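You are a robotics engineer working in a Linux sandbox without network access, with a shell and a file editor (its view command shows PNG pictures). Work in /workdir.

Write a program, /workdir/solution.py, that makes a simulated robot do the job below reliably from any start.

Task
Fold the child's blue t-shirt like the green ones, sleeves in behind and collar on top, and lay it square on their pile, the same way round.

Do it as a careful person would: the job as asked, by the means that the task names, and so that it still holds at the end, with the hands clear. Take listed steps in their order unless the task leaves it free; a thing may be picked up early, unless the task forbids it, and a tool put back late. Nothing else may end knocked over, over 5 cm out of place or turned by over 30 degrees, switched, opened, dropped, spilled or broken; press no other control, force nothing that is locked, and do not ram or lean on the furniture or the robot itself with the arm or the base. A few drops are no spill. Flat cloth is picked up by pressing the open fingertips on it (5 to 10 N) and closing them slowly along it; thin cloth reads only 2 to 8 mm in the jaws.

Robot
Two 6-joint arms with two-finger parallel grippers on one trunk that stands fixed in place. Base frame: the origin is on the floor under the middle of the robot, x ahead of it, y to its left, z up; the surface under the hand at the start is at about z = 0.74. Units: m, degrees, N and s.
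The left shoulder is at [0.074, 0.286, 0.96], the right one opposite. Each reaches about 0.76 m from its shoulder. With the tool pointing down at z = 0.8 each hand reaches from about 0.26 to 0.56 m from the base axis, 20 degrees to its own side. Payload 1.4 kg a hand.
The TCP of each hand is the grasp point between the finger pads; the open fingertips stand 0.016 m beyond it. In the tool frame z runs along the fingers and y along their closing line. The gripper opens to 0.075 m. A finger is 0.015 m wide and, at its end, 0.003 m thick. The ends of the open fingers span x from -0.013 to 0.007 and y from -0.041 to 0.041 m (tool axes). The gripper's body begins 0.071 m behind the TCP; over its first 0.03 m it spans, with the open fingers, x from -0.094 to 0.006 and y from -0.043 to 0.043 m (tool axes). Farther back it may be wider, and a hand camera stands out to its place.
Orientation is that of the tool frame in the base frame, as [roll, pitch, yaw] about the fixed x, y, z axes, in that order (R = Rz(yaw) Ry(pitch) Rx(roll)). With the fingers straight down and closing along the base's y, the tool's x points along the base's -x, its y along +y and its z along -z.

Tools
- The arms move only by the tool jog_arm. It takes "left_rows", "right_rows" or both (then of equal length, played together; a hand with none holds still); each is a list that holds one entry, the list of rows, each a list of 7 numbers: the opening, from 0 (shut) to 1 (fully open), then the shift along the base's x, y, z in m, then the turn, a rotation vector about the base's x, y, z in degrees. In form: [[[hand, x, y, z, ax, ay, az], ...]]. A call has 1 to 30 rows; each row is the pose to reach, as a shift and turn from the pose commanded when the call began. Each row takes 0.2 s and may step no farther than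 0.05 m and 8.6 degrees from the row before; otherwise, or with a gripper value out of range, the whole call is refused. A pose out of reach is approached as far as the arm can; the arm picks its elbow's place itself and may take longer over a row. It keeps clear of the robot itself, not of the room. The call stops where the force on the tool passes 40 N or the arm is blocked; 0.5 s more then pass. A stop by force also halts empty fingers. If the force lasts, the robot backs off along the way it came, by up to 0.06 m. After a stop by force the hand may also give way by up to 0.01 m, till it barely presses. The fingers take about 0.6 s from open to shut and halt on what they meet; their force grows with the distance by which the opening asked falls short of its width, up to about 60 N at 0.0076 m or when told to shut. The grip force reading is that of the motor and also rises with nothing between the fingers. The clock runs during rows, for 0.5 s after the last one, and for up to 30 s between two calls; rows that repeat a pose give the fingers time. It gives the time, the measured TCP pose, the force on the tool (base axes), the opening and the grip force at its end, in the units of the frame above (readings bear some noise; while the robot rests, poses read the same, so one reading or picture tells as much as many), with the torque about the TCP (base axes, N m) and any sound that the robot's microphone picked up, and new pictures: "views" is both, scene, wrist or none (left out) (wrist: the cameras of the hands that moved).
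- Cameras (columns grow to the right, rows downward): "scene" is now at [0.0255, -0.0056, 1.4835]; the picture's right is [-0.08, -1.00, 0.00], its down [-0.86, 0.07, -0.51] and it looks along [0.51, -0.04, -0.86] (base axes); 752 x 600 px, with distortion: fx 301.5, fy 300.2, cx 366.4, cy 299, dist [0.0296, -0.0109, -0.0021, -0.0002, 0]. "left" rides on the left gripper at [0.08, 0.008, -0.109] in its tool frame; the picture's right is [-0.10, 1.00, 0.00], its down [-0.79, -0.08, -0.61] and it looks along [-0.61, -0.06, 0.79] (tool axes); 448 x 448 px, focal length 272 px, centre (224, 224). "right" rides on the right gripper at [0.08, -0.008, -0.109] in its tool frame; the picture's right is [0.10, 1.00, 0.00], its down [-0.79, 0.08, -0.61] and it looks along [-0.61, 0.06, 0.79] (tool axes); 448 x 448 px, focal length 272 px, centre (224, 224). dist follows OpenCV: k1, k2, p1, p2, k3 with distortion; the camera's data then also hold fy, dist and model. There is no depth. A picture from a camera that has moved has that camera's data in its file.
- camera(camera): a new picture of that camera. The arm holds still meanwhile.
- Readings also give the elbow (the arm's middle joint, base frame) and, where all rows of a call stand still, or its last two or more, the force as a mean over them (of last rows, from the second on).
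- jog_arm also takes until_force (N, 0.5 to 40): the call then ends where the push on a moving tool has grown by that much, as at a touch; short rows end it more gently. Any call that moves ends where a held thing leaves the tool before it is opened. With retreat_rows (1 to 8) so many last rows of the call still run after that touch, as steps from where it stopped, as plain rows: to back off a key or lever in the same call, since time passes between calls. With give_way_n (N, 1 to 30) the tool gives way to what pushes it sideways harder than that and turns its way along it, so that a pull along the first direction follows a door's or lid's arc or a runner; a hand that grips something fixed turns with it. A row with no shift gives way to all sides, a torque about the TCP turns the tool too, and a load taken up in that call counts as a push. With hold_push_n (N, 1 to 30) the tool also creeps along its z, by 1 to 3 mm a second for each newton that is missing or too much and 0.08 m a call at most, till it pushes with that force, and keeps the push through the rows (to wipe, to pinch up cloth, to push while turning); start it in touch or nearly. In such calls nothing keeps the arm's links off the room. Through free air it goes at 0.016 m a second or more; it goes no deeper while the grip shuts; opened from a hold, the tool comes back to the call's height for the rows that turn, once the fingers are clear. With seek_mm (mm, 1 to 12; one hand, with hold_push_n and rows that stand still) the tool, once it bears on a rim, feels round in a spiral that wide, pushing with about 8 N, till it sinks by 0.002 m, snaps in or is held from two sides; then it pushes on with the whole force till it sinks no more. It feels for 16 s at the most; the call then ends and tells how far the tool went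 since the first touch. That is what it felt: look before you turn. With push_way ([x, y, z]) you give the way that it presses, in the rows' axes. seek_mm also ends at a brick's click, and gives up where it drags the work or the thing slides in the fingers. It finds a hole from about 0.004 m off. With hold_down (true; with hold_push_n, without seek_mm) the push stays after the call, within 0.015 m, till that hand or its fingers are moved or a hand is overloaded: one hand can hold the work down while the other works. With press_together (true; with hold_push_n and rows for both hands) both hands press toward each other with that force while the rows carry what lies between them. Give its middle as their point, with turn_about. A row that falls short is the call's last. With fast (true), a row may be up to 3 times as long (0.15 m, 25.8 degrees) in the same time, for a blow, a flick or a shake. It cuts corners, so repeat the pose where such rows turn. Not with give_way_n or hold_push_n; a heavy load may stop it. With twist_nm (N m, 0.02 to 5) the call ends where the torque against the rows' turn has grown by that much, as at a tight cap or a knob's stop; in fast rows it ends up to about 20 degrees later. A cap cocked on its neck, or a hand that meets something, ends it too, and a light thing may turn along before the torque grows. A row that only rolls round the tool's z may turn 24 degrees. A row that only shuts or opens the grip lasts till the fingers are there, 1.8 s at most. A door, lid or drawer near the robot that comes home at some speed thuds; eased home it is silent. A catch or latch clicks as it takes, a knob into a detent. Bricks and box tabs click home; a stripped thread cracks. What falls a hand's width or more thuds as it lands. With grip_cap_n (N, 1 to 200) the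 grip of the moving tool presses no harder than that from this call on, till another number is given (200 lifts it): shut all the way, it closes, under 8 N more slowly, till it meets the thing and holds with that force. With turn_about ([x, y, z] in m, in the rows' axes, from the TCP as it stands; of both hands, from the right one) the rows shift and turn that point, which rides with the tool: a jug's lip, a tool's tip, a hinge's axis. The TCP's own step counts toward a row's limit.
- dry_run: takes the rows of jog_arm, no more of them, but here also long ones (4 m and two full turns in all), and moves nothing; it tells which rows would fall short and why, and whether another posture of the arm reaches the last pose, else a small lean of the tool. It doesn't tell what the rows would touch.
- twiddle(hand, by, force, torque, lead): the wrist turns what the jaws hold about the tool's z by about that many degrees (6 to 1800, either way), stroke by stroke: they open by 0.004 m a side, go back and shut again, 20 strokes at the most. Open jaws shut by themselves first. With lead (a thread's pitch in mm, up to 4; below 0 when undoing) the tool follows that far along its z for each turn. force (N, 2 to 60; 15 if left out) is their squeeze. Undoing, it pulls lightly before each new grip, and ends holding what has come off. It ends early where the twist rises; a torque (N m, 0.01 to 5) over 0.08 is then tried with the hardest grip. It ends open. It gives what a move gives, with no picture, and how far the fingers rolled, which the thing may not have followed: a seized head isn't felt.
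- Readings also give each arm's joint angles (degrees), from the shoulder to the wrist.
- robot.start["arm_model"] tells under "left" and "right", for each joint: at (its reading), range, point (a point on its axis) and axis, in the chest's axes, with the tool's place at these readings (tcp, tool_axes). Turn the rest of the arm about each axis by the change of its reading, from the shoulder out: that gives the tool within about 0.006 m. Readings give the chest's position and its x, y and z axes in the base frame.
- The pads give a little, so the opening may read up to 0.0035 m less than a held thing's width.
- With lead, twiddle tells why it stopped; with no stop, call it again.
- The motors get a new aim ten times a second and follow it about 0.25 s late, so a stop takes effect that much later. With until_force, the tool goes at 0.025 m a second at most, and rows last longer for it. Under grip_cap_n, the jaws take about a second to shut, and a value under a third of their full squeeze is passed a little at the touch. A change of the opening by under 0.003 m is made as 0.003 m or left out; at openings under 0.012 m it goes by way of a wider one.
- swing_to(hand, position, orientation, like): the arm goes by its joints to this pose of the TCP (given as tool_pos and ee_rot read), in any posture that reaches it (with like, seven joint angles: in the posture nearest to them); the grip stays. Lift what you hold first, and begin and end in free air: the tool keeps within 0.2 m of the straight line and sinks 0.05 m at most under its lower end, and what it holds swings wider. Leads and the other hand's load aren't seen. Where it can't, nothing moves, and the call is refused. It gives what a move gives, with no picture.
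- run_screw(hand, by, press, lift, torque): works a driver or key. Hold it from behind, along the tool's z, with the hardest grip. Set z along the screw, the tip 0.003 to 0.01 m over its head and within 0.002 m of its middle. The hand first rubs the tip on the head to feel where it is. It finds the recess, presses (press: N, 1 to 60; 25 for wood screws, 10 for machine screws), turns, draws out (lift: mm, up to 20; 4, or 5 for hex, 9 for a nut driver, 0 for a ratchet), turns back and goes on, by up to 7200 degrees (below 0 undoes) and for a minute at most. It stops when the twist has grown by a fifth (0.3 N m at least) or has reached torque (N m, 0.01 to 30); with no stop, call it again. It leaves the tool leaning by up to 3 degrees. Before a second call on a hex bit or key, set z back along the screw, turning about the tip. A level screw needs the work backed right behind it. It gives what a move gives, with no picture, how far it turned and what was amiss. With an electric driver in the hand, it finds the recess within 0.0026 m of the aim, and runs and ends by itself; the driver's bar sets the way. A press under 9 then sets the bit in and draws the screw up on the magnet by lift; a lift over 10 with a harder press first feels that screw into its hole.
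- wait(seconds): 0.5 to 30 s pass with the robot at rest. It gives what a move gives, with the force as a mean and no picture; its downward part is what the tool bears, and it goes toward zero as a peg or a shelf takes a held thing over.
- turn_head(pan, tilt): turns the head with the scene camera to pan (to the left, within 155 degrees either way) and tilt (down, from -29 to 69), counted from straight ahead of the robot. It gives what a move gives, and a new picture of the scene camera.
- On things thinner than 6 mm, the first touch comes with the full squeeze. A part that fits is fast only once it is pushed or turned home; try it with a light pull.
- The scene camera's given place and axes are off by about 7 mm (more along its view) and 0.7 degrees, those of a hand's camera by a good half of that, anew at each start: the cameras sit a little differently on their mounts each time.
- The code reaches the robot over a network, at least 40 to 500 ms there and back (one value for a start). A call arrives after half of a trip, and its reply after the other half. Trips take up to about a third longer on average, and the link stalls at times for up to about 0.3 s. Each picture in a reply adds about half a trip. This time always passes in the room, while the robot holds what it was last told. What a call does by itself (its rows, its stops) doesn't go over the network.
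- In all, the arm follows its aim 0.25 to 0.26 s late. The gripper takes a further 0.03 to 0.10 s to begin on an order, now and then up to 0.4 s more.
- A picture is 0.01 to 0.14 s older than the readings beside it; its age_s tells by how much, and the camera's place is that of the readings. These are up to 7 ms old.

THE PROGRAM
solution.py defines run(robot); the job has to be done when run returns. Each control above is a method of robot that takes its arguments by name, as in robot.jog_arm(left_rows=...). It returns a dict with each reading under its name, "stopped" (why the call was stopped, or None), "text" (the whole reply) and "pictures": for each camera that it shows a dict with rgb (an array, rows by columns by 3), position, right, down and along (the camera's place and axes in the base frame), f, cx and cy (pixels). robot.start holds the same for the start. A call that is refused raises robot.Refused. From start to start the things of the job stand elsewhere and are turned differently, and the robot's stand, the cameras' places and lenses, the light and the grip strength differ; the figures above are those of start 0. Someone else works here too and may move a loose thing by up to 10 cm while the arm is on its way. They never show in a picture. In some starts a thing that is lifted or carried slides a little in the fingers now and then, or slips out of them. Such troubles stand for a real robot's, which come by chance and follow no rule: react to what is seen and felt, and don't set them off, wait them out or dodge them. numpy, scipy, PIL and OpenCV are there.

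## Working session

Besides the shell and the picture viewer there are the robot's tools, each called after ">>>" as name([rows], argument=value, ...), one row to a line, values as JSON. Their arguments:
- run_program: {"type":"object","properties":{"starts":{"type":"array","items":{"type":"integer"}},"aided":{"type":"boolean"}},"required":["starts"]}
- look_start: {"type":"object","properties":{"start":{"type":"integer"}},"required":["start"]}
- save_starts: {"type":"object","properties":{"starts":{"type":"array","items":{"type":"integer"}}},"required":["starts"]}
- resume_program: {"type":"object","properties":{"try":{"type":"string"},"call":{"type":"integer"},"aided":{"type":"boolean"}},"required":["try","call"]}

Start 0 reads:
t: 0.0
left_tool_pos: [0.2705, 0.0403, 0.9754]
left_ee_rot: [179.9, 0.2, 179.8]
left_force: [-0.5, -0.2, -0.1]
left_ft_torque: [-0.04, 0.01, 0.0]
left_gripper_width: 0.0749
left_finger_force: 0.0
left_joint angles: [45.7, 20.2, 0.0, 81.7, 78.0, 90.2, 45.5]
left_elbow: [0.138, 0.2199, 1.2079]
right_tool_pos: [0.3029, -0.2525, 0.9751]
right_ee_rot: [179.6, 0.1, 180.0]
right_force: [0.0, -0.7, -0.4]
right_ft_torque: [0.0, -0.02, 0.0]
right_gripper_width: 0.0749
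right_finger_force: 0.1
right_joint angles: [9.2, 4.0, 0.0, 101.6, 74.3, 89.6, 9.2]
right_elbow: [0.098, -0.2939, 1.2228]
chest position: [-0.0001, -0.0, 0.9601]
chest axes: [[1.0, -0.0004, 0.0], [0.0004, 1.0, 0.0], [0.0, 0.0, 1.0]]
head pan, tilt: [-4.4, 59.2]
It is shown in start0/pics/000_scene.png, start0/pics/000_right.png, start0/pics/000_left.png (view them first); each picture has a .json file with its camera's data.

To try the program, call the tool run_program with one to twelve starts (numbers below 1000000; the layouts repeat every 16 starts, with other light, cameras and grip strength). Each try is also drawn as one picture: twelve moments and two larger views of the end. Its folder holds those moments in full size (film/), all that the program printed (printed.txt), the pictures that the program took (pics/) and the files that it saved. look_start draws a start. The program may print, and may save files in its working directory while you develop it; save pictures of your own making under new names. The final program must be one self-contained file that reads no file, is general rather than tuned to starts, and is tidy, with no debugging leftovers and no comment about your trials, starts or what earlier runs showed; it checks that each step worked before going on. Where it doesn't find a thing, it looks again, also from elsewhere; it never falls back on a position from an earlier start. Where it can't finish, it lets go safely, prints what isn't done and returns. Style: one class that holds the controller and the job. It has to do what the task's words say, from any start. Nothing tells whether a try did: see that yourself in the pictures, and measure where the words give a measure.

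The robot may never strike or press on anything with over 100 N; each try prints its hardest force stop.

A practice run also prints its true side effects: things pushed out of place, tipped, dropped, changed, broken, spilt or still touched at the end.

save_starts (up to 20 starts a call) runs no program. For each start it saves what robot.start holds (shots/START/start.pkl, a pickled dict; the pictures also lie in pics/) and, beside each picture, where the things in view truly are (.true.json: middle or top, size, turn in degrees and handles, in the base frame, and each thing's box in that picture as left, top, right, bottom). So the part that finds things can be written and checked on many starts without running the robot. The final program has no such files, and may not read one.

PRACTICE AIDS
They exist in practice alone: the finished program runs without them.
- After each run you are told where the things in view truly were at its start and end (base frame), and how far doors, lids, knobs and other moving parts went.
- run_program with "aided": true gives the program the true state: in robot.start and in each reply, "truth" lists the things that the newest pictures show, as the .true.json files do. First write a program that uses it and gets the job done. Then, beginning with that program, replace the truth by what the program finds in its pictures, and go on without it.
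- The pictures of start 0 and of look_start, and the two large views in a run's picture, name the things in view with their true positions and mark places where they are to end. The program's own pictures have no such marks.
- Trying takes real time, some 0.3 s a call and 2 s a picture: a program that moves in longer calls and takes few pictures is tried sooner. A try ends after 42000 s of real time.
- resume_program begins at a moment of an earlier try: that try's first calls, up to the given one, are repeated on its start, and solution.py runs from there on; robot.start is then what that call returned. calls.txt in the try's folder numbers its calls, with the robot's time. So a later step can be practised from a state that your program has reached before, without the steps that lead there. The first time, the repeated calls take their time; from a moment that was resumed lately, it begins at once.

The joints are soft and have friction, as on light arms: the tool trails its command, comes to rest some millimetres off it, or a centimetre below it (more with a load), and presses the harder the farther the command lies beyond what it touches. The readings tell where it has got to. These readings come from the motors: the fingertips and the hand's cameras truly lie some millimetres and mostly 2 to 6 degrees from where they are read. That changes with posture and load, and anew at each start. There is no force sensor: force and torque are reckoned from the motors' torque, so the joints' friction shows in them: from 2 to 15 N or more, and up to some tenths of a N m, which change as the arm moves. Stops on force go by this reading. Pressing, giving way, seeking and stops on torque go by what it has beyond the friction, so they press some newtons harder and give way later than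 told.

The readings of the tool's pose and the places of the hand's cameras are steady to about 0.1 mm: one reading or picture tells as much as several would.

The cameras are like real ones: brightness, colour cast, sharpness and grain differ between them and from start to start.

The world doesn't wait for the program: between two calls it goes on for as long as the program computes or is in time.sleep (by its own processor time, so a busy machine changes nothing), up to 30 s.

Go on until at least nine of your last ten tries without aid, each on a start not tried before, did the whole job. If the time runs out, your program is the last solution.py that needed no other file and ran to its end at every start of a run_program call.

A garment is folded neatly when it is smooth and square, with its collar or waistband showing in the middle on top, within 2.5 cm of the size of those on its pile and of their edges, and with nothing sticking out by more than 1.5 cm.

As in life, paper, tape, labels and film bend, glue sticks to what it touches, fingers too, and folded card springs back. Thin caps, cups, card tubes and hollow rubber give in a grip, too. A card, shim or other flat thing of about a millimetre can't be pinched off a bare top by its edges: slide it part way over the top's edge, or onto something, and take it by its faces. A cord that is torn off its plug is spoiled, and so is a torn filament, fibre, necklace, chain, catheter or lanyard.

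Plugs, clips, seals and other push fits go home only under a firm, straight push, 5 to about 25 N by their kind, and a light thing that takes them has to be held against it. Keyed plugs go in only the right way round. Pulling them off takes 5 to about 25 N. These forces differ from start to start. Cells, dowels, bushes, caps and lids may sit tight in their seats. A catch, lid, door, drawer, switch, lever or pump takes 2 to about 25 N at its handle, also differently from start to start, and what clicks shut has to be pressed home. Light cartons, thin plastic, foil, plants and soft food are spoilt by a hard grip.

```bash
cd /workdir; ls -laR . | head -50; cat start0/pics/*.json; nproc; free -g; python3 -V
```

```text
.:
total 16
drwxr-xr-x  4 agent agent 4096 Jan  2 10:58 .
drwxr-xr-x 22 root  root  4096 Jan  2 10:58 ..
drwxr-xr-x  2 agent agent 4096 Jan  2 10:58 pics
drwxr-xr-x  3 agent agent 4096 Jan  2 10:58 start0

./pics:
total 8
drwxr-xr-x 2 agent agent 4096 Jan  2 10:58 .
drwxr-xr-x 4 agent agent 4096 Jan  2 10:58 ..

./start0:
total 12
drwxr-xr-x 3 agent agent 4096 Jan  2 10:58 .
drwxr-xr-x 4 agent agent 4096 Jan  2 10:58 ..
drwxr-xr-x 2 agent agent 4096 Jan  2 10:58 pics

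./start0/pics:
total 1028
drwxr-xr-x 2 agent agent   4096 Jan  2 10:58 .
drwxr-xr-x 3 agent agent   4096 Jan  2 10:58 ..
-rw-r--r-- 1 agent agent    199 Jan  1  1970 000_left.json
-rw-r--r-- 1 agent agent 216408 Jan  1  1970 000_left.png
-rw-r--r-- 1 agent agent    197 Jan  1  1970 000_right.json
-rw-r--r-- 1 agent agent 247675 Jan  1  1970 000_right.png
-rw-r--r-- 1 agent agent    275 Jan  1  1970 000_scene.json
-rw-r--r-- 1 agent agent 563393 Jan  1  1970 000_scene.png
{"position": [0.1898, 0.0477, 1.0834], "right": [0.1007, 0.9949, 0.0032], "down": [0.7848, -0.0814, 0.6144], "along": [0.6115, -0.0594, -0.7889], "f": 272.0, "cx": 224.0, "cy": 224.0, "age_s": 0.032}{"position": [0.2214, -0.2615, 1.0847], "right": [-0.0987, 0.9951, 0.0085], "down": [0.787, 0.0728, 0.6127], "along": [0.609, 0.0671, -0.7903], "f": 272.0, "cx": 224.0, "cy": 224.0, "age_s": 0.023}{"position": [0.0255, -0.0056, 1.4835], "right": [-0.078, -0.997, 0.0], "down": [-0.8567, 0.067, -0.5115], "along": [0.51, -0.0399, -0.8593], "f": 301.5, "cx": 366.4, "cy": 299.0, "fy": 300.2, "dist": [0.0296, -0.0109, -0.0021, -0.0002, 0], "model": "radial", "age_s": 0.022}2
               total        used        free      shared  buff/cache   available
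Mem:               3           0           3           0           0           3
Swap:              0           0           0
Python 3.13.15
```

View /workdir/start0/pics/000_scene.png

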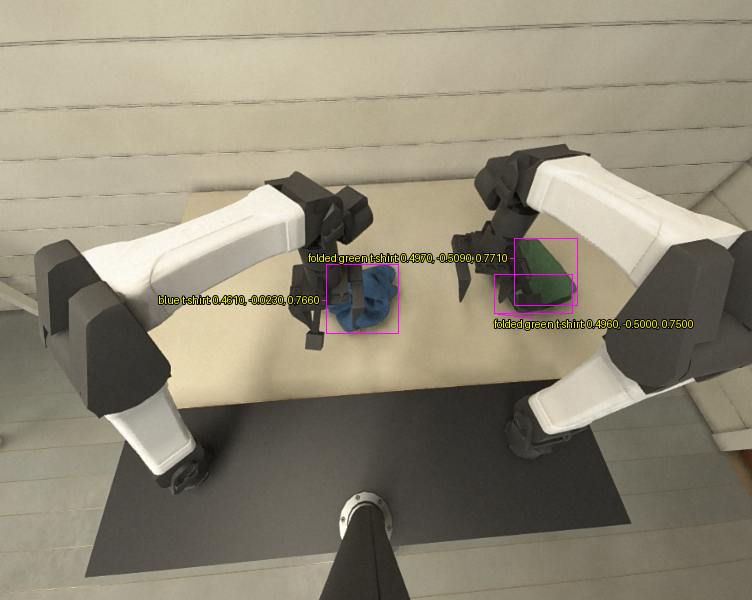

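View /workdir/start0/pics/000_left.png

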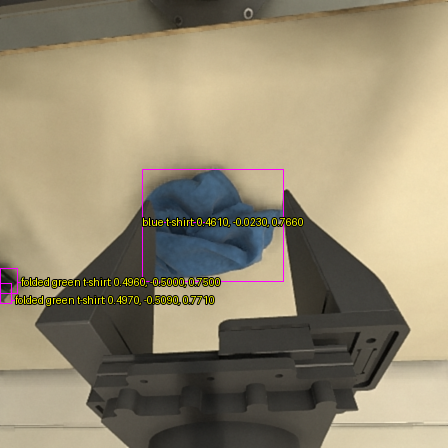

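View /workdir/start0/pics/000_right.png

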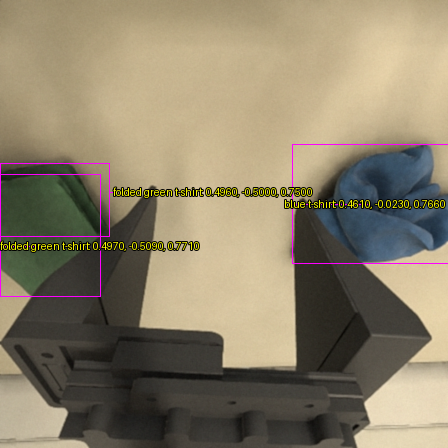

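>>> save_starts(starts=[0,1,2,3,4,5,6,7,8,9,10,11,12,13,14,15])

```text
shots/0: start.pkl, pics/000_scene.true.json, pics/000_right.true.json, pics/000_left.true.json
shots/1: start.pkl, pics/000_scene.true.json, pics/000_right.true.json, pics/000_left.true.json
shots/2: start.pkl, pics/000_scene.true.json, pics/000_right.true.json, pics/000_left.true.json
shots/3: start.pkl, pics/000_scene.true.json, pics/000_right.true.json, pics/000_left.true.json
shots/4: start.pkl, pics/000_scene.true.json, pics/000_right.true.json, pics/000_left.true.json
shots/5: start.pkl, pics/000_scene.true.json, pics/000_right.true.json, pics/000_left.true.json
shots/6: start.pkl, pics/000_scene.true.json, pics/000_right.true.json, pics/000_left.true.json
shots/7: start.pkl, pics/000_scene.true.json, pics/000_right.true.json, pics/000_left.true.json
shots/8: start.pkl, pics/000_scene.true.json, pics/000_right.true.json, pics/000_left.true.json
shots/9: start.pkl, pics/000_scene.true.json, pics/000_right.true.json, pics/000_left.true.json
shots/10: start.pkl, pics/000_scene.true.json, pics/000_right.true.json, pics/000_left.true.json
shots/11: start.pkl, pics/000_scene.true.json, pics/000_right.true.json, pics/000_left.true.json
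shots/12: start.pkl, pics/000_scene.true.json, pics/000_right.true.json, pics/000_left.true.json
shots/13: start.pkl, pics/000_scene.true.json, pics/000_right.true.json, pics/000_left.true.json
shots/14: start.pkl, pics/000_scene.true.json, pics/000_right.true.json, pics/000_left.true.json
shots/15: start.pkl, pics/000_scene.true.json, pics/000_right.true.json, pics/000_left.true.json
```

>>> look_start(start=1)

```text
t: 0.0
left_tool_pos: [0.2716, -0.0137, 0.9764]
left_ee_rot: [-179.4, -0.3, 179.8]
left_force: [0.2, -0.1, 0.0]
left_ft_torque: [0.02, -0.03, 0.02]
left_gripper_width: 0.075
left_finger_force: 0.0
left_joint angles: [50.6, 30.2, 0.0, 67.1, 82.4, 89.4, 50.4]
left_elbow: [0.1569, 0.1819, 1.188]
right_tool_pos: [0.3087, -0.4319, 0.9748]
right_ee_rot: [-180.0, -0.3, 179.8]
right_force: [-1.0, -0.2, 0.1]
right_ft_torque: [-0.02, 0.01, 0.02]
right_gripper_width: 0.075
right_finger_force: 0.0
right_joint angles: [-24.2, 10.9, 0.0, 93.9, 75.5, 90.1, -24.0]
right_elbow: [0.1242, -0.329, 1.219]
chest position: [-0.0001, -0.0, 0.96]
chest axes: [[1.0, 0.0, 0.0], [0.0, 1.0, 0.0], [0.0, 0.0, 1.0]]
head pan, tilt: [-34.6, 54.1]
pictures: runs/002_start1/pics/000_scene.png, runs/002_start1/pics/000_right.png, runs/002_start1/pics/000_left.png
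```

```bash
cd /workdir; cat shots/0/pics/000_scene.true.json; echo; python3 -c "
import pickle,pprint
d=pickle.load(open('shots/0/start.pkl','rb'))
for k,v in d.items():
    if k=='pictures':
        for c,p in v.items(): print(c,{a:(b if a!='rgb' else b.shape) for a,b in p.items()})
    else: print(k,':',pprint.pformat(v,width=200))
"
for i in $(seq 0 15); do echo $i; python3 -c "
import json
d=json.load(open('shots/$i/pics/000_scene.true.json'))
for t in (d if isinstance(d,list) else d.values()): print('  ',t)"; done; pip list 2>/dev/null
```

```text
{"time_s": 0.0, "things": [{"name": "blue t-shirt", "centre": [0.461, -0.023, 0.766], "corners": [[0.391, -0.095, 0.771], [0.552, -0.123, 0.747], [0.505, 0.083, 0.748], [0.353, 0.023, 0.745]], "top_z": 0.813, "own_corners": [[0.478, -0.031, 0.741], [0.449, 0.029, 0.741], [0.431, 0.067, 0.745], [0.52, -0.102, 0.741]], "lies_open": 0.24, "neck": [0.471, 0.092, 0.741], "box": [326, 264, 398, 333]}, {"name": "folded green t-shirt", "centre": [0.497, -0.509, 0.771], "size": [0.189, 0.229, 0.021], "yaw": -76.0, "tilt": 0, "foot_top_z": [0.761, 0.782], "box": [514, 238, 577, 305]}, {"name": "folded green t-shirt", "centre": [0.496, -0.5, 0.75], "size": [0.189, 0.229, 0.021], "yaw": -78.0, "tilt": 0, "foot_top_z": [0.738, 0.762], "box": [494, 274, 572, 313]}]}
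stopped : None
text : ('t: 0.0\n'
 'left_tool_pos: [0.2705, 0.0403, 0.9754]\n'
 'left_ee_rot: [179.9, 0.2, 179.8]\n'
 'left_force: [-0.5, -0.2, -0.1]\n'
 'left_ft_torque: [-0.04, 0.01, 0.0]\n'
 'left_gripper_width: 0.0749\n'
 'left_finger_force: 0.0\n'
 'left_joint angles: [45.7, 20.2, 0.0, 81.7, 78.0, 90.2, 45.5]\n'
 'left_elbow: [0.138, 0.2199, 1.2079]\n'
 'right_tool_pos: [0.3029, -0.2525, 0.9751]\n'
 'right_ee_rot: [179.6, 0.1, 180.0]\n'
 'right_force: [0.0, -0.7, -0.4]\n'
 'right_ft_torque: [0.0, -0.02, 0.0]\n'
 'right_gripper_width: 0.0749\n'
 'right_finger_force: 0.1\n'
 'right_joint angles: [9.2, 4.0, 0.0, 101.6, 74.3, 89.6, 9.2]\n'
 'right_elbow: [0.098, -0.2939, 1.2228]\n'
 'chest position: [-0.0001, -0.0, 0.9601]\n'
 'chest axes: [[1.0, -0.0004, 0.0], [0.0004, 1.0, 0.0], [0.0, 0.0, 1.0]]\n'
 'head pan, tilt: [-4.4, 59.2]')
t : 0.0
left_tool_pos : [0.2705, 0.0403, 0.9754]
left_ee_rot : [179.9, 0.2, 179.8]
left_force : [-0.5, -0.2, -0.1]
left_ft_torque : [-0.04, 0.01, 0.0]
left_gripper_width : 0.0749
left_finger_force : 0.0
left_joint angles : [45.7, 20.2, 0.0, 81.7, 78.0, 90.2, 45.5]
left_elbow : [0.138, 0.2199, 1.2079]
right_tool_pos : [0.3029, -0.2525, 0.9751]
right_ee_rot : [179.6, 0.1, 180.0]
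right_force : [0.0, -0.7, -0.4]
right_ft_torque : [0.0, -0.02, 0.0]
right_gripper_width : 0.0749
right_finger_force : 0.1
right_joint angles : [9.2, 4.0, 0.0, 101.6, 74.3, 89.6, 9.2]
right_elbow : [0.098, -0.2939, 1.2228]
chest position : [-0.0001, -0.0, 0.9601]
chest axes : [[1.0, -0.0004, 0.0], [0.0004, 1.0, 0.0], [0.0, 0.0, 1.0]]
head pan, tilt : [-4.4, 59.2]
scene {'position': array([ 0.0255, -0.0056,  1.4835]), 'right': array([-0.078, -0.997,  0.   ]), 'down': array([-0.8567,  0.067 , -0.5115]), 'along': array([ 0.51  , -0.0399, -0.8593]), 'f': 301.5, 'cx': 366.4, 'cy': 299.0, 'fy': 300.2, 'dist': array([ 0.0296, -0.0109, -0.0021, -0.0002,  0.    ]), 'model': 'radial', 'age_s': 0.022, 'rgb': (600, 752, 3)}
right {'position': array([ 0.2214, -0.2615,  1.0847]), 'right': array([-0.0987,  0.9951,  0.0085]), 'down': array([0.787 , 0.0728, 0.6127]), 'along': array([ 0.609 ,  0.0671, -0.7903]), 'f': 272.0, 'cx': 224.0, 'cy': 224.0, 'age_s': 0.023, 'rgb': (448, 448, 3)}
left {'position': array([0.1898, 0.0477, 1.0834]), 'right': array([0.1007, 0.9949, 0.0032]), 'down': array([ 0.7848, -0.0814,  0.6144]), 'along': array([ 0.6115, -0.0594, -0.7889]), 'f': 272.0, 'cx': 224.0, 'cy': 224.0, 'age_s': 0.032, 'rgb': (448, 448, 3)}
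arm_model : {'left': {'at': [45.72, 20.15, 0.0, 81.75, 77.98, 90.22, 45.54],
          'axis': [[0.0, 0.0, -1.0], [0.7159, 0.6982, 0.0], [0.0, 0.0, 0.0], [0.7159, 0.6982, 0.0], [0.7159, 0.6982, 0.0], [0.6982, -0.7159, 0.0021], [-0.0043, -0.0012, 1.0]],
          'point': [[0.06, 0.3, -0.0409], [0.0739, 0.2857, 0.0], [0.0739, 0.2857, 0.0], [0.1374, 0.2205, 0.2478], [0.3135, 0.0401, 0.256], [0.3412, 0.0117, 0.1821], [0.3137, 0.04, 0.1467]],
          'range': [[-148.0, 173.0], [-88.0, 118.0], [0.0, 0.0], [2.0, 175.0], [-88.0, 88.0], [2.0, 178.0], [-118.0, 118.0]],
          'slides': [False, False, False, False, False, False, False],
          'tcp': [0.2703, 0.0403, 0.0155],
          'tool_axes': [[-1.0, 0.0031, -0.0043], [0.0031, 1.0, 0.0012], [0.0043, 0.0012, -1.0]]},
 'right': {'at': [9.21, 3.96, 0.0, 101.61, 74.32, 89.61, 9.17],
           'axis': [[0.0, 0.0, 1.0], [-0.1601, 0.9871, 0.0], [0.0, 0.0, 0.0], [-0.1601, 0.9871, 0.0], [-0.1601, 0.9871, 0.0], [-0.9871, -0.1601, -0.002], [0.0009, 0.007, -1.0]],
           'point': [[0.06, -0.3, -0.0409], [0.0797, -0.2968, 0.0], [0.0797, -0.2968, 0.0], [0.0977, -0.2939, 0.2634], [0.3466, -0.2535, 0.2554], [0.3857, -0.2472, 0.1815], [0.3468, -0.2532, 0.1461]],
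           'range': [[-148.0, 173.0], [-88.0, 118.0], [0.0, 0.0], [2.0, 175.0], [-88.0, 88.0], [2.0, 178.0], [-118.0, 118.0]],
           'slides': [False, False, False, False, False, False, False],
           'tcp': [0.3029, -0.2524, 0.0151],
           'tool_axes': [[-1.0, -0.0008, -0.0009], [-0.0008, 1.0, 0.007], [0.0009, 0.007, -1.0]]}}
0
   0.0
   [{'name': 'blue t-shirt', 'centre': [0.461, -0.023, 0.766], 'corners': [[0.391, -0.095, 0.771], [0.552, -0.123, 0.747], [0.505, 0.083, 0.748], [0.353, 0.023, 0.745]], 'top_z': 0.813, 'own_corners': [[0.478, -0.031, 0.741], [0.449, 0.029, 0.741], [0.431, 0.067, 0.745], [0.52, -0.102, 0.741]], 'lies_open': 0.24, 'neck': [0.471, 0.092, 0.741], 'box': [326, 264, 398, 333]}, {'name': 'folded green t-shirt', 'centre': [0.497, -0.509, 0.771], 'size': [0.189, 0.229, 0.021], 'yaw': -76.0, 'tilt': 0, 'foot_top_z': [0.761, 0.782], 'box': [514, 238, 577, 305]}, {'name': 'folded green t-shirt', 'centre': [0.496, -0.5, 0.75], 'size': [0.189, 0.229, 0.021], 'yaw': -78.0, 'tilt': 0, 'foot_top_z': [0.738, 0.762], 'box': [494, 274, 572, 313]}]
1
   0.0
   [{'name': 'blue t-shirt', 'centre': [0.412, -0.279, 0.766], 'corners': [[0.313, -0.295, 0.771], [0.425, -0.414, 0.747], [0.511, -0.221, 0.748], [0.354, -0.178, 0.745]], 'top_z': 0.813, 'own_corners': [[0.421, -0.296, 0.741], [0.435, -0.23, 0.741], [0.443, -0.189, 0.745], [0.412, -0.378, 0.741]], 'lies_open': 0.24, 'neck': [0.49, -0.194, 0.741], 'box': [304, 294, 401, 364]}, {'name': 'folded green t-shirt', 'centre': [0.137, -0.625, 0.771], 'size': [0.189, 0.229, 0.021], 'yaw': -134.0, 'tilt': 0, 'foot_top_z': [0.761, 0.782], 'box': [524, 308, 583, 376]}, {'name': 'folded green t-shirt', 'centre': [0.138, -0.622, 0.75], 'size': [0.189, 0.229, 0.021], 'yaw': -137.0, 'tilt': 0, 'foot_top_z':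 [0.738, 0.762], 'box': [521, 369, 575, 383]}]
2
   0.0
   [{'name': 'blue t-shirt', 'centre': [0.554, -0.13, 0.766], 'corners': [[0.61, -0.253, 0.748], [0.629, -0.042, 0.748], [0.466, -0.053, 0.745], [0.466, -0.177, 0.771]], 'top_z': 0.813, 'own_corners': [[0.568, -0.143, 0.741], [0.559, -0.077, 0.741], [0.553, -0.035, 0.745], [0.586, -0.224, 0.741]], 'lies_open': 0.24, 'neck': [0.599, -0.024, 0.741], 'box': [333, 266, 412, 324]}, {'name': 'folded green t-shirt', 'centre': [0.497, -0.482, 0.771], 'size': [0.189, 0.229, 0.021], 'yaw': -81.0, 'tilt': 0, 'foot_top_z': [0.761, 0.782], 'box': [461, 254, 546, 321]}, {'name': 'folded green t-shirt', 'centre': [0.497, -0.474, 0.75], 'size': [0.189, 0.229, 0.021], 'yaw': -84.0, 'tilt': 0, 'foot_top_z': [0.738, 0.762], 'box': [455, 275, 542, 327]}]
3
   0.0
   [{'name': 'blue t-shirt', 'centre': [0.488, 0.094, 0.766], 'corners': [[0.463, -0.003, 0.771], [0.617, 0.052, 0.747], [0.474, 0.208, 0.748], [0.372, 0.081, 0.745]], 'top_z': 0.813, 'own_corners': [[0.507, 0.095, 0.741], [0.452, 0.134, 0.741], [0.418, 0.158, 0.745], [0.579, 0.054, 0.741]], 'lies_open': 0.24, 'neck': [0.441, 0.199, 0.741], 'box': [343, 260, 424, 330]}, {'name': 'folded green t-shirt', 'centre': [0.537, -0.32, 0.771], 'size': [0.189, 0.229, 0.021], 'yaw': -96.0, 'tilt': 0, 'foot_top_z': [0.761, 0.782], 'box': [533, 280, 581, 355]}, {'name': 'folded green t-shirt', 'centre': [0.536, -0.322, 0.75], 'size': [0.189, 0.229, 0.021], 'yaw': -98.0, 'tilt': 0, 'foot_top_z': [0.738, 0.762], 'box': [531, 345, 567, 359]}]
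4
   0.0
   [{'name': 'blue t-shirt', 'centre': [0.497, 0.095, 0.766], 'corners': [[0.468, -0.002, 0.771], [0.623, 0.048, 0.747], [0.487, 0.209, 0.748], [0.38, 0.086, 0.745]], 'top_z': 0.813, 'own_corners': [[0.516, 0.095, 0.741], [0.462, 0.136, 0.741], [0.429, 0.161, 0.745], [0.586, 0.051, 0.741]], 'lies_open': 0.24, 'neck': [0.453, 0.201, 0.741], 'box': [309, 265, 393, 340]}, {'name': 'folded green t-shirt', 'centre': [0.49, -0.297, 0.771], 'size': [0.189, 0.229, 0.021], 'yaw': -93.0, 'tilt': 0, 'foot_top_z': [0.761, 0.782], 'box': [473, 281, 548, 362]}, {'name': 'folded green t-shirt', 'centre': [0.488, -0.296, 0.75], 'size': [0.189, 0.229, 0.021], 'yaw': -96.0, 'tilt': 0, 'foot_top_z': [0.738, 0.762], 'box': [468, 346, 539, 367]}]
5
   0.0
   [{'name': 'blue t-shirt', 'centre': [0.461, 0.237, 0.766], 'corners': [[0.483, 0.139, 0.771], [0.595, 0.257, 0.747], [0.397, 0.333, 0.748], [0.363, 0.173, 0.745]], 'top_z': 0.813, 'own_corners': [[0.477, 0.247, 0.741], [0.411, 0.257, 0.741], [0.369, 0.263, 0.745], [0.56, 0.242, 0.741]], 'lies_open': 0.24, 'neck': [0.372, 0.31, 0.741], 'box': [344, 263, 420, 335]}]
6
   0.0
   [{'name': 'blue t-shirt', 'centre': [0.497, -0.086, 0.766], 'corners': [[0.472, -0.183, 0.771], [0.625, -0.129, 0.747], [0.484, 0.028, 0.748], [0.381, -0.099, 0.745]], 'top_z': 0.813, 'own_corners': [[0.516, -0.085, 0.741], [0.461, -0.046, 0.741], [0.427, -0.022, 0.745], [0.588, -0.126, 0.741]], 'lies_open': 0.24, 'neck': [0.45, 0.019, 0.741], 'box': [296, 262, 381, 348]}, {'name': 'folded green t-shirt', 'centre': [0.505, -0.413, 0.771], 'size': [0.189, 0.229, 0.021], 'yaw': -108.0, 'tilt': 0, 'foot_top_z': [0.761, 0.782], 'box': [427, 240, 500, 307]}, {'name': 'folded green t-shirt', 'centre': [0.503, -0.409, 0.75], 'size': [0.189, 0.229, 0.021], 'yaw': -110.0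, 'tilt': 0, 'foot_top_z': [0.738, 0.762], 'box': [424, 270, 494, 314]}]
7
   0.0
   [{'name': 'blue t-shirt', 'centre': [0.445, -0.035, 0.766], 'corners': [[0.374, -0.106, 0.771], [0.534, -0.137, 0.747], [0.492, 0.07, 0.748], [0.339, 0.013, 0.745]], 'top_z': 0.813, 'own_corners': [[0.462, -0.044, 0.741], [0.435, 0.018, 0.741], [0.417, 0.056, 0.745], [0.503, -0.116, 0.741]], 'lies_open': 0.24, 'neck': [0.458, 0.079, 0.741], 'box': [281, 258, 387, 342]}, {'name': 'folded green t-shirt', 'centre': [0.48, -0.357, 0.771], 'size': [0.189, 0.229, 0.021], 'yaw': -86.0, 'tilt': 0, 'foot_top_z': [0.761, 0.782], 'box': [436, 219, 525, 302]}, {'name': 'folded green t-shirt', 'centre': [0.481, -0.352, 0.75], 'size': [0.189, 0.229, 0.021], 'yaw': -89.0, 'tilt': 0, 'foot_top_z': [0.738, 0.762], 'box': [447, 290, 519, 309]}]
8
   0.0
   [{'name': 'blue t-shirt', 'centre': [0.513, -0.131, 0.766], 'corners': [[0.46, -0.217, 0.771], [0.623, -0.21, 0.747], [0.534, -0.018, 0.748], [0.398, -0.109, 0.745]], 'top_z': 0.813, 'own_corners': [[0.531, -0.136, 0.741], [0.491, -0.083, 0.741], [0.465, -0.049, 0.745], [0.588, -0.196, 0.741]], 'lies_open': 0.24, 'neck': [0.499, -0.017, 0.741], 'box': [309, 257, 390, 337]}, {'name': 'folded green t-shirt', 'centre': [0.503, -0.494, 0.771], 'size': [0.189, 0.229, 0.021], 'yaw': -92.0, 'tilt': 0, 'foot_top_z': [0.761, 0.782], 'box': [446, 229, 529, 299]}, {'name': 'folded green t-shirt', 'centre': [0.501, -0.493, 0.75], 'size': [0.189, 0.229, 0.021], 'yaw': -94.0, 'tilt': 0, 'foot_top_z': [0.738, 0.762], 'box': [456, 288, 524, 305]}]
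9
   0.0
   [{'name': 'blue t-shirt', 'centre': [0.454, -0.022, 0.766], 'corners': [[0.4, -0.107, 0.771], [0.562, -0.103, 0.747], [0.476, 0.09, 0.748], [0.339, 0.001, 0.745]], 'top_z': 0.813, 'own_corners': [[0.472, -0.027, 0.741], [0.432, 0.027, 0.741], [0.407, 0.06, 0.745], [0.527, -0.089, 0.741]], 'lies_open': 0.24, 'neck': [0.442, 0.092, 0.741], 'box': [303, 261, 404, 352]}, {'name': 'folded green t-shirt', 'centre': [0.462, -0.37, 0.771], 'size': [0.189, 0.229, 0.021], 'yaw': -86.0, 'tilt': 0, 'foot_top_z': [0.761, 0.782], 'box': [462, 243, 565, 329]}, {'name': 'folded green t-shirt', 'centre': [0.462, -0.365, 0.75], 'size': [0.189, 0.229, 0.021], 'yaw': -89.0, 'tilt': 0, 'foot_top_z': [0.738, 0.762], 'box': [460, 261, 559, 335]}]
10
   0.0
   [{'name': 'blue t-shirt', 'centre': [0.413, -0.151, 0.766], 'corners': [[0.351, -0.231, 0.771], [0.514, -0.24, 0.747], [0.445, -0.041, 0.748], [0.3, -0.117, 0.745]], 'top_z': 0.813, 'own_corners': [[0.43, -0.157, 0.741], [0.395, -0.1, 0.741], [0.373, -0.065, 0.745], [0.48, -0.223, 0.741]], 'lies_open': 0.24, 'neck': [0.41, -0.036, 0.741], 'box': [323, 261, 411, 345]}, {'name': 'folded green t-shirt', 'centre': [0.451, -0.463, 0.771], 'size': [0.189, 0.229, 0.021], 'yaw': -85.0, 'tilt': 0, 'foot_top_z': [0.761, 0.782], 'box': [434, 222, 529, 297]}, {'name': 'folded green t-shirt', 'centre': [0.451, -0.457, 0.75], 'size': [0.189, 0.229, 0.021], 'yaw': -87.0, 'tilt': 0, 'foot_top_z': [0.738, 0.762], 'box': [433, 244, 525, 303]}]
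11
   0.0
   [{'name': 'blue t-shirt', 'centre': [0.527, -0.16, 0.766], 'corners': [[0.476, -0.247, 0.771], [0.639, -0.237, 0.747], [0.546, -0.047, 0.748], [0.412, -0.14, 0.745]], 'top_z': 0.813, 'own_corners': [[0.546, -0.164, 0.741], [0.504, -0.112, 0.741], [0.478, -0.079, 0.745], [0.603, -0.224, 0.741]], 'lies_open': 0.24, 'neck': [0.511, -0.046, 0.741], 'box': [308, 245, 384, 324]}, {'name': 'folded green t-shirt', 'centre': [0.421, -0.469, 0.771], 'size': [0.189, 0.229, 0.021], 'yaw': -88.0, 'tilt': 0, 'foot_top_z': [0.761, 0.782], 'box': [426, 244, 524, 322]}, {'name': 'folded green t-shirt', 'centre': [0.419, -0.465, 0.75], 'size': [0.189, 0.229, 0.021], 'yaw': -90.0, 'tilt': 0, 'foot_top_z': [0.738, 0.762], 'box': [424, 266, 519, 328]}]
12
   0.0
   [{'name': 'blue t-shirt', 'centre': [0.433, -0.046, 0.766], 'corners': [[0.388, -0.136, 0.771], [0.549, -0.115, 0.748], [0.444, 0.068, 0.748], [0.317, -0.035, 0.745]], 'top_z': 0.813, 'own_corners': [[0.452, -0.049, 0.741], [0.407, 0.0, 0.741], [0.378, 0.031, 0.745], [0.513, -0.105, 0.741]], 'lies_open': 0.24, 'neck': [0.409, 0.066, 0.741], 'box': [355, 265, 436, 336]}, {'name': 'folded green t-shirt', 'centre': [0.536, -0.441, 0.771], 'size': [0.189, 0.229, 0.021], 'yaw': -117.0, 'tilt': 0, 'foot_top_z': [0.761, 0.782], 'box': [504, 241, 578, 315]}, {'name': 'folded green t-shirt', 'centre': [0.534, -0.432, 0.75], 'size': [0.189, 0.229, 0.021], 'yaw': -120.0, 'tilt': 0, 'foot_top_z': [0.738, 0.762], 'box': [492, 275, 552, 320]}]
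13
   0.0
   [{'name': 'blue t-shirt', 'centre': [0.436, 0.221, 0.766], 'corners': [[0.505, 0.106, 0.747], [0.499, 0.317, 0.748], [0.339, 0.287, 0.745], [0.353, 0.164, 0.771]], 'top_z': 0.813, 'own_corners': [[0.451, 0.21, 0.741], [0.434, 0.275, 0.741], [0.423, 0.316, 0.745], [0.478, 0.132, 0.741]], 'lies_open': 0.24, 'neck': [0.468, 0.332, 0.741], 'box': [340, 255, 458, 339]}, {'name': 'folded green t-shirt', 'centre': [0.538, -0.224, 0.771], 'size': [0.189, 0.229, 0.021], 'yaw': -66.0, 'tilt': 0, 'foot_top_z': [0.761, 0.782], 'box': [570, 307, 689, 422]}, {'name': 'folded green t-shirt', 'centre': [0.535, -0.222, 0.75], 'size': [0.189, 0.229, 0.021], 'yaw': -69.0, 'tilt': 0, 'foot_top_z': [0.738, 0.762], 'box': [566, 317, 675, 429]}]
14
   0.0
   [{'name': 'blue t-shirt', 'centre': [0.441, -0.004, 0.766], 'corners': [[0.366, -0.071, 0.771], [0.524, -0.111, 0.747], [0.493, 0.098, 0.748], [0.338, 0.05, 0.745]], 'top_z': 0.813, 'own_corners': [[0.458, -0.014, 0.741], [0.434, 0.049, 0.741], [0.419, 0.088, 0.745], [0.494, -0.088, 0.741]], 'lies_open': 0.24, 'neck': [0.461, 0.109, 0.741], 'box': [298, 261, 403, 340]}, {'name': 'folded green t-shirt', 'centre': [0.424, -0.464, 0.771], 'size': [0.189, 0.229, 0.021], 'yaw': -77.0, 'tilt': 0, 'foot_top_z': [0.761, 0.782], 'box': [513, 245, 615, 335]}, {'name': 'folded green t-shirt', 'centre': [0.423, -0.455, 0.75], 'size': [0.189, 0.229, 0.021], 'yaw': -80.0, 'tilt': 0, 'foot_top_z': [0.738, 0.762], 'box': [514, 281, 608, 340]}]
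15
   0.0
   [{'name': 'blue t-shirt', 'centre': [0.456, -0.132, 0.766], 'corners': [[0.378, -0.196, 0.771], [0.534, -0.243, 0.747], [0.512, -0.032, 0.748], [0.354, -0.074, 0.745]], 'top_z': 0.813, 'own_corners': [[0.472, -0.143, 0.741], [0.45, -0.079, 0.741], [0.437, -0.039, 0.745], [0.505, -0.218, 0.741]], 'lies_open': 0.24, 'neck': [0.48, -0.02, 0.741], 'box': [314, 315, 384, 391]}, {'name': 'folded green t-shirt', 'centre': [0.498, -0.471, 0.771], 'size': [0.189, 0.229, 0.021], 'yaw': -72.0, 'tilt': 0, 'foot_top_z': [0.761, 0.782], 'box': [408, 278, 494, 338]}, {'name': 'folded green t-shirt', 'centre': [0.496, -0.465, 0.75], 'size': [0.189, 0.229, 0.021], 'yaw': -74.0, 'tilt': 0, 'foot_top_z': [0.738, 0.762], 'box': [407, 300, 492, 345]}]
```

```bash
cd /workdir; mkdir -p tmp; python3 -c "
from PIL import Image
for j in range(2):
  W=Image.new('RGB',(4*500,2*400))
  for i in range(8):
    W.paste(Image.open(f'shots/{i+8*j}/pics/000_scene.png').resize((500,400)),((i%4)*500,(i//4)*400))
  W.save(f'tmp/all{j}.png')
"
```

```text
(no output)
```

View /workdir/tmp/all0.png

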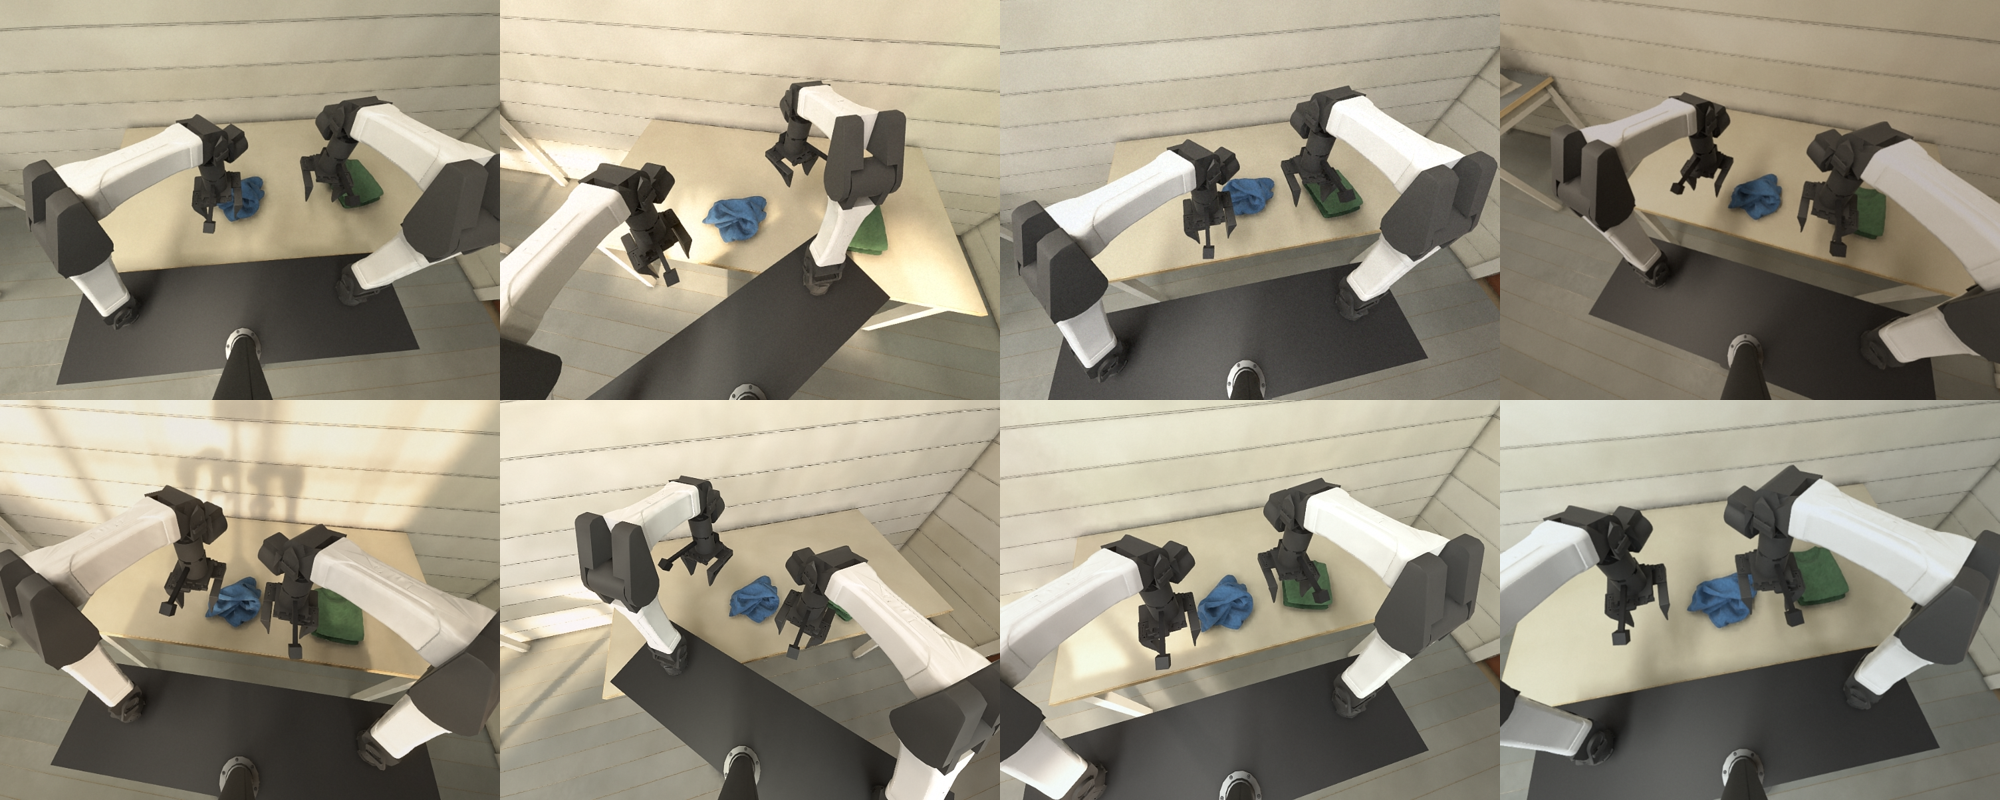

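View /workdir/tmp/all1.png

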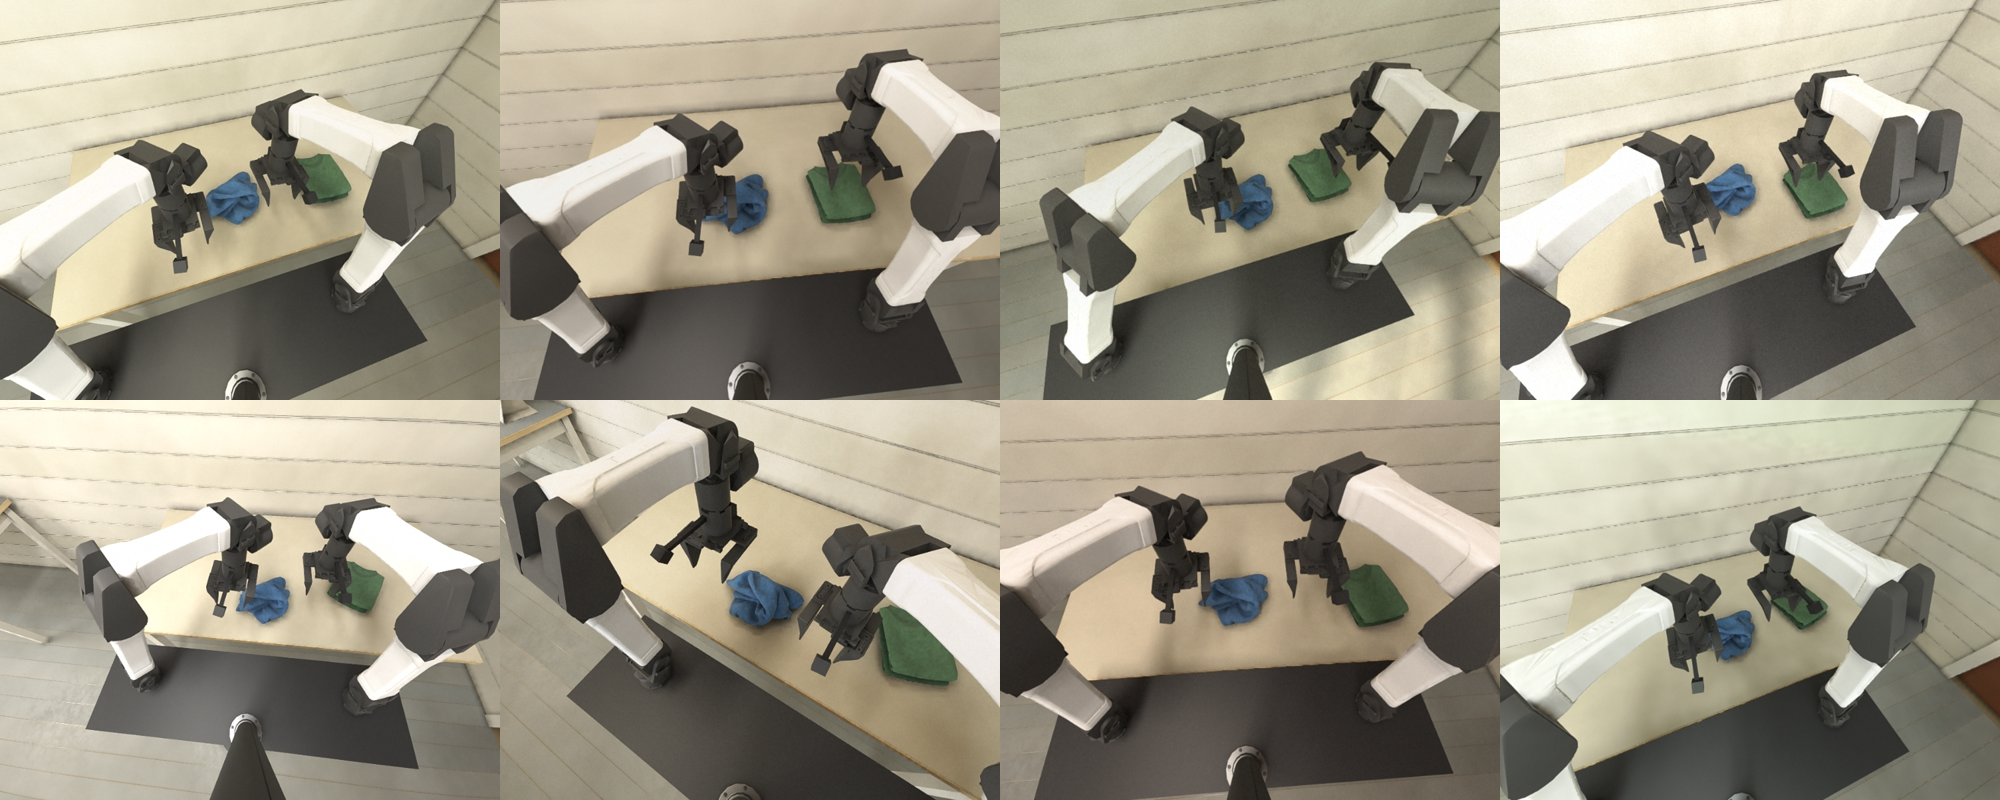

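```bash
cd /workdir; which gcc g++ cc clang; python3 -c "
import numpy, scipy, cv2, PIL
print(numpy.__version__, scipy.__version__, cv2.__version__, PIL.__version__)
import pkgutil
print([m.name for m in pkgutil.iter_modules() if 'site-packages' in str(m.module_finder)])
"; lscpu | grep -i -E 'model name|flags' | cut -c1-300; df -h /workdir
python3 -c "
from PIL import Image
W=Image.new('RGB',(4*448,2*448))
for i,s in enumerate([3,4,5,13,7,9,12,14]):
    W.paste(Image.open(f'shots/{s}/pics/000_right.png'),((i%4)*448,(i//4)*448))
W.save('tmp/r.png')
"
```

```text
2.3.5 1.16.1 4.12.0 12.3.0
['OpenGL', 'PIL', 'absl', 'etils', 'fsspec', 'glfw', 'importlib_resources', 'mujoco', 'numpy', 'scipy', 'typing_extensions', 'zipp']
Filesystem      Size  Used Avail Use% Mounted on
/dev/vda        252G  1.4G   80G   2% /which: no gcc in (/usr/local/sbin:/usr/local/bin:/usr/sbin:/usr/bin:/sbin:/bin)
which: no g++ in (/usr/local/sbin:/usr/local/bin:/usr/sbin:/usr/bin:/sbin:/bin)
which: no cc in (/usr/local/sbin:/usr/local/bin:/usr/sbin:/usr/bin:/sbin:/bin)
which: no clang in (/usr/local/sbin:/usr/local/bin:/usr/sbin:/usr/bin:/sbin:/bin)
bash: lscpu: command not found
```

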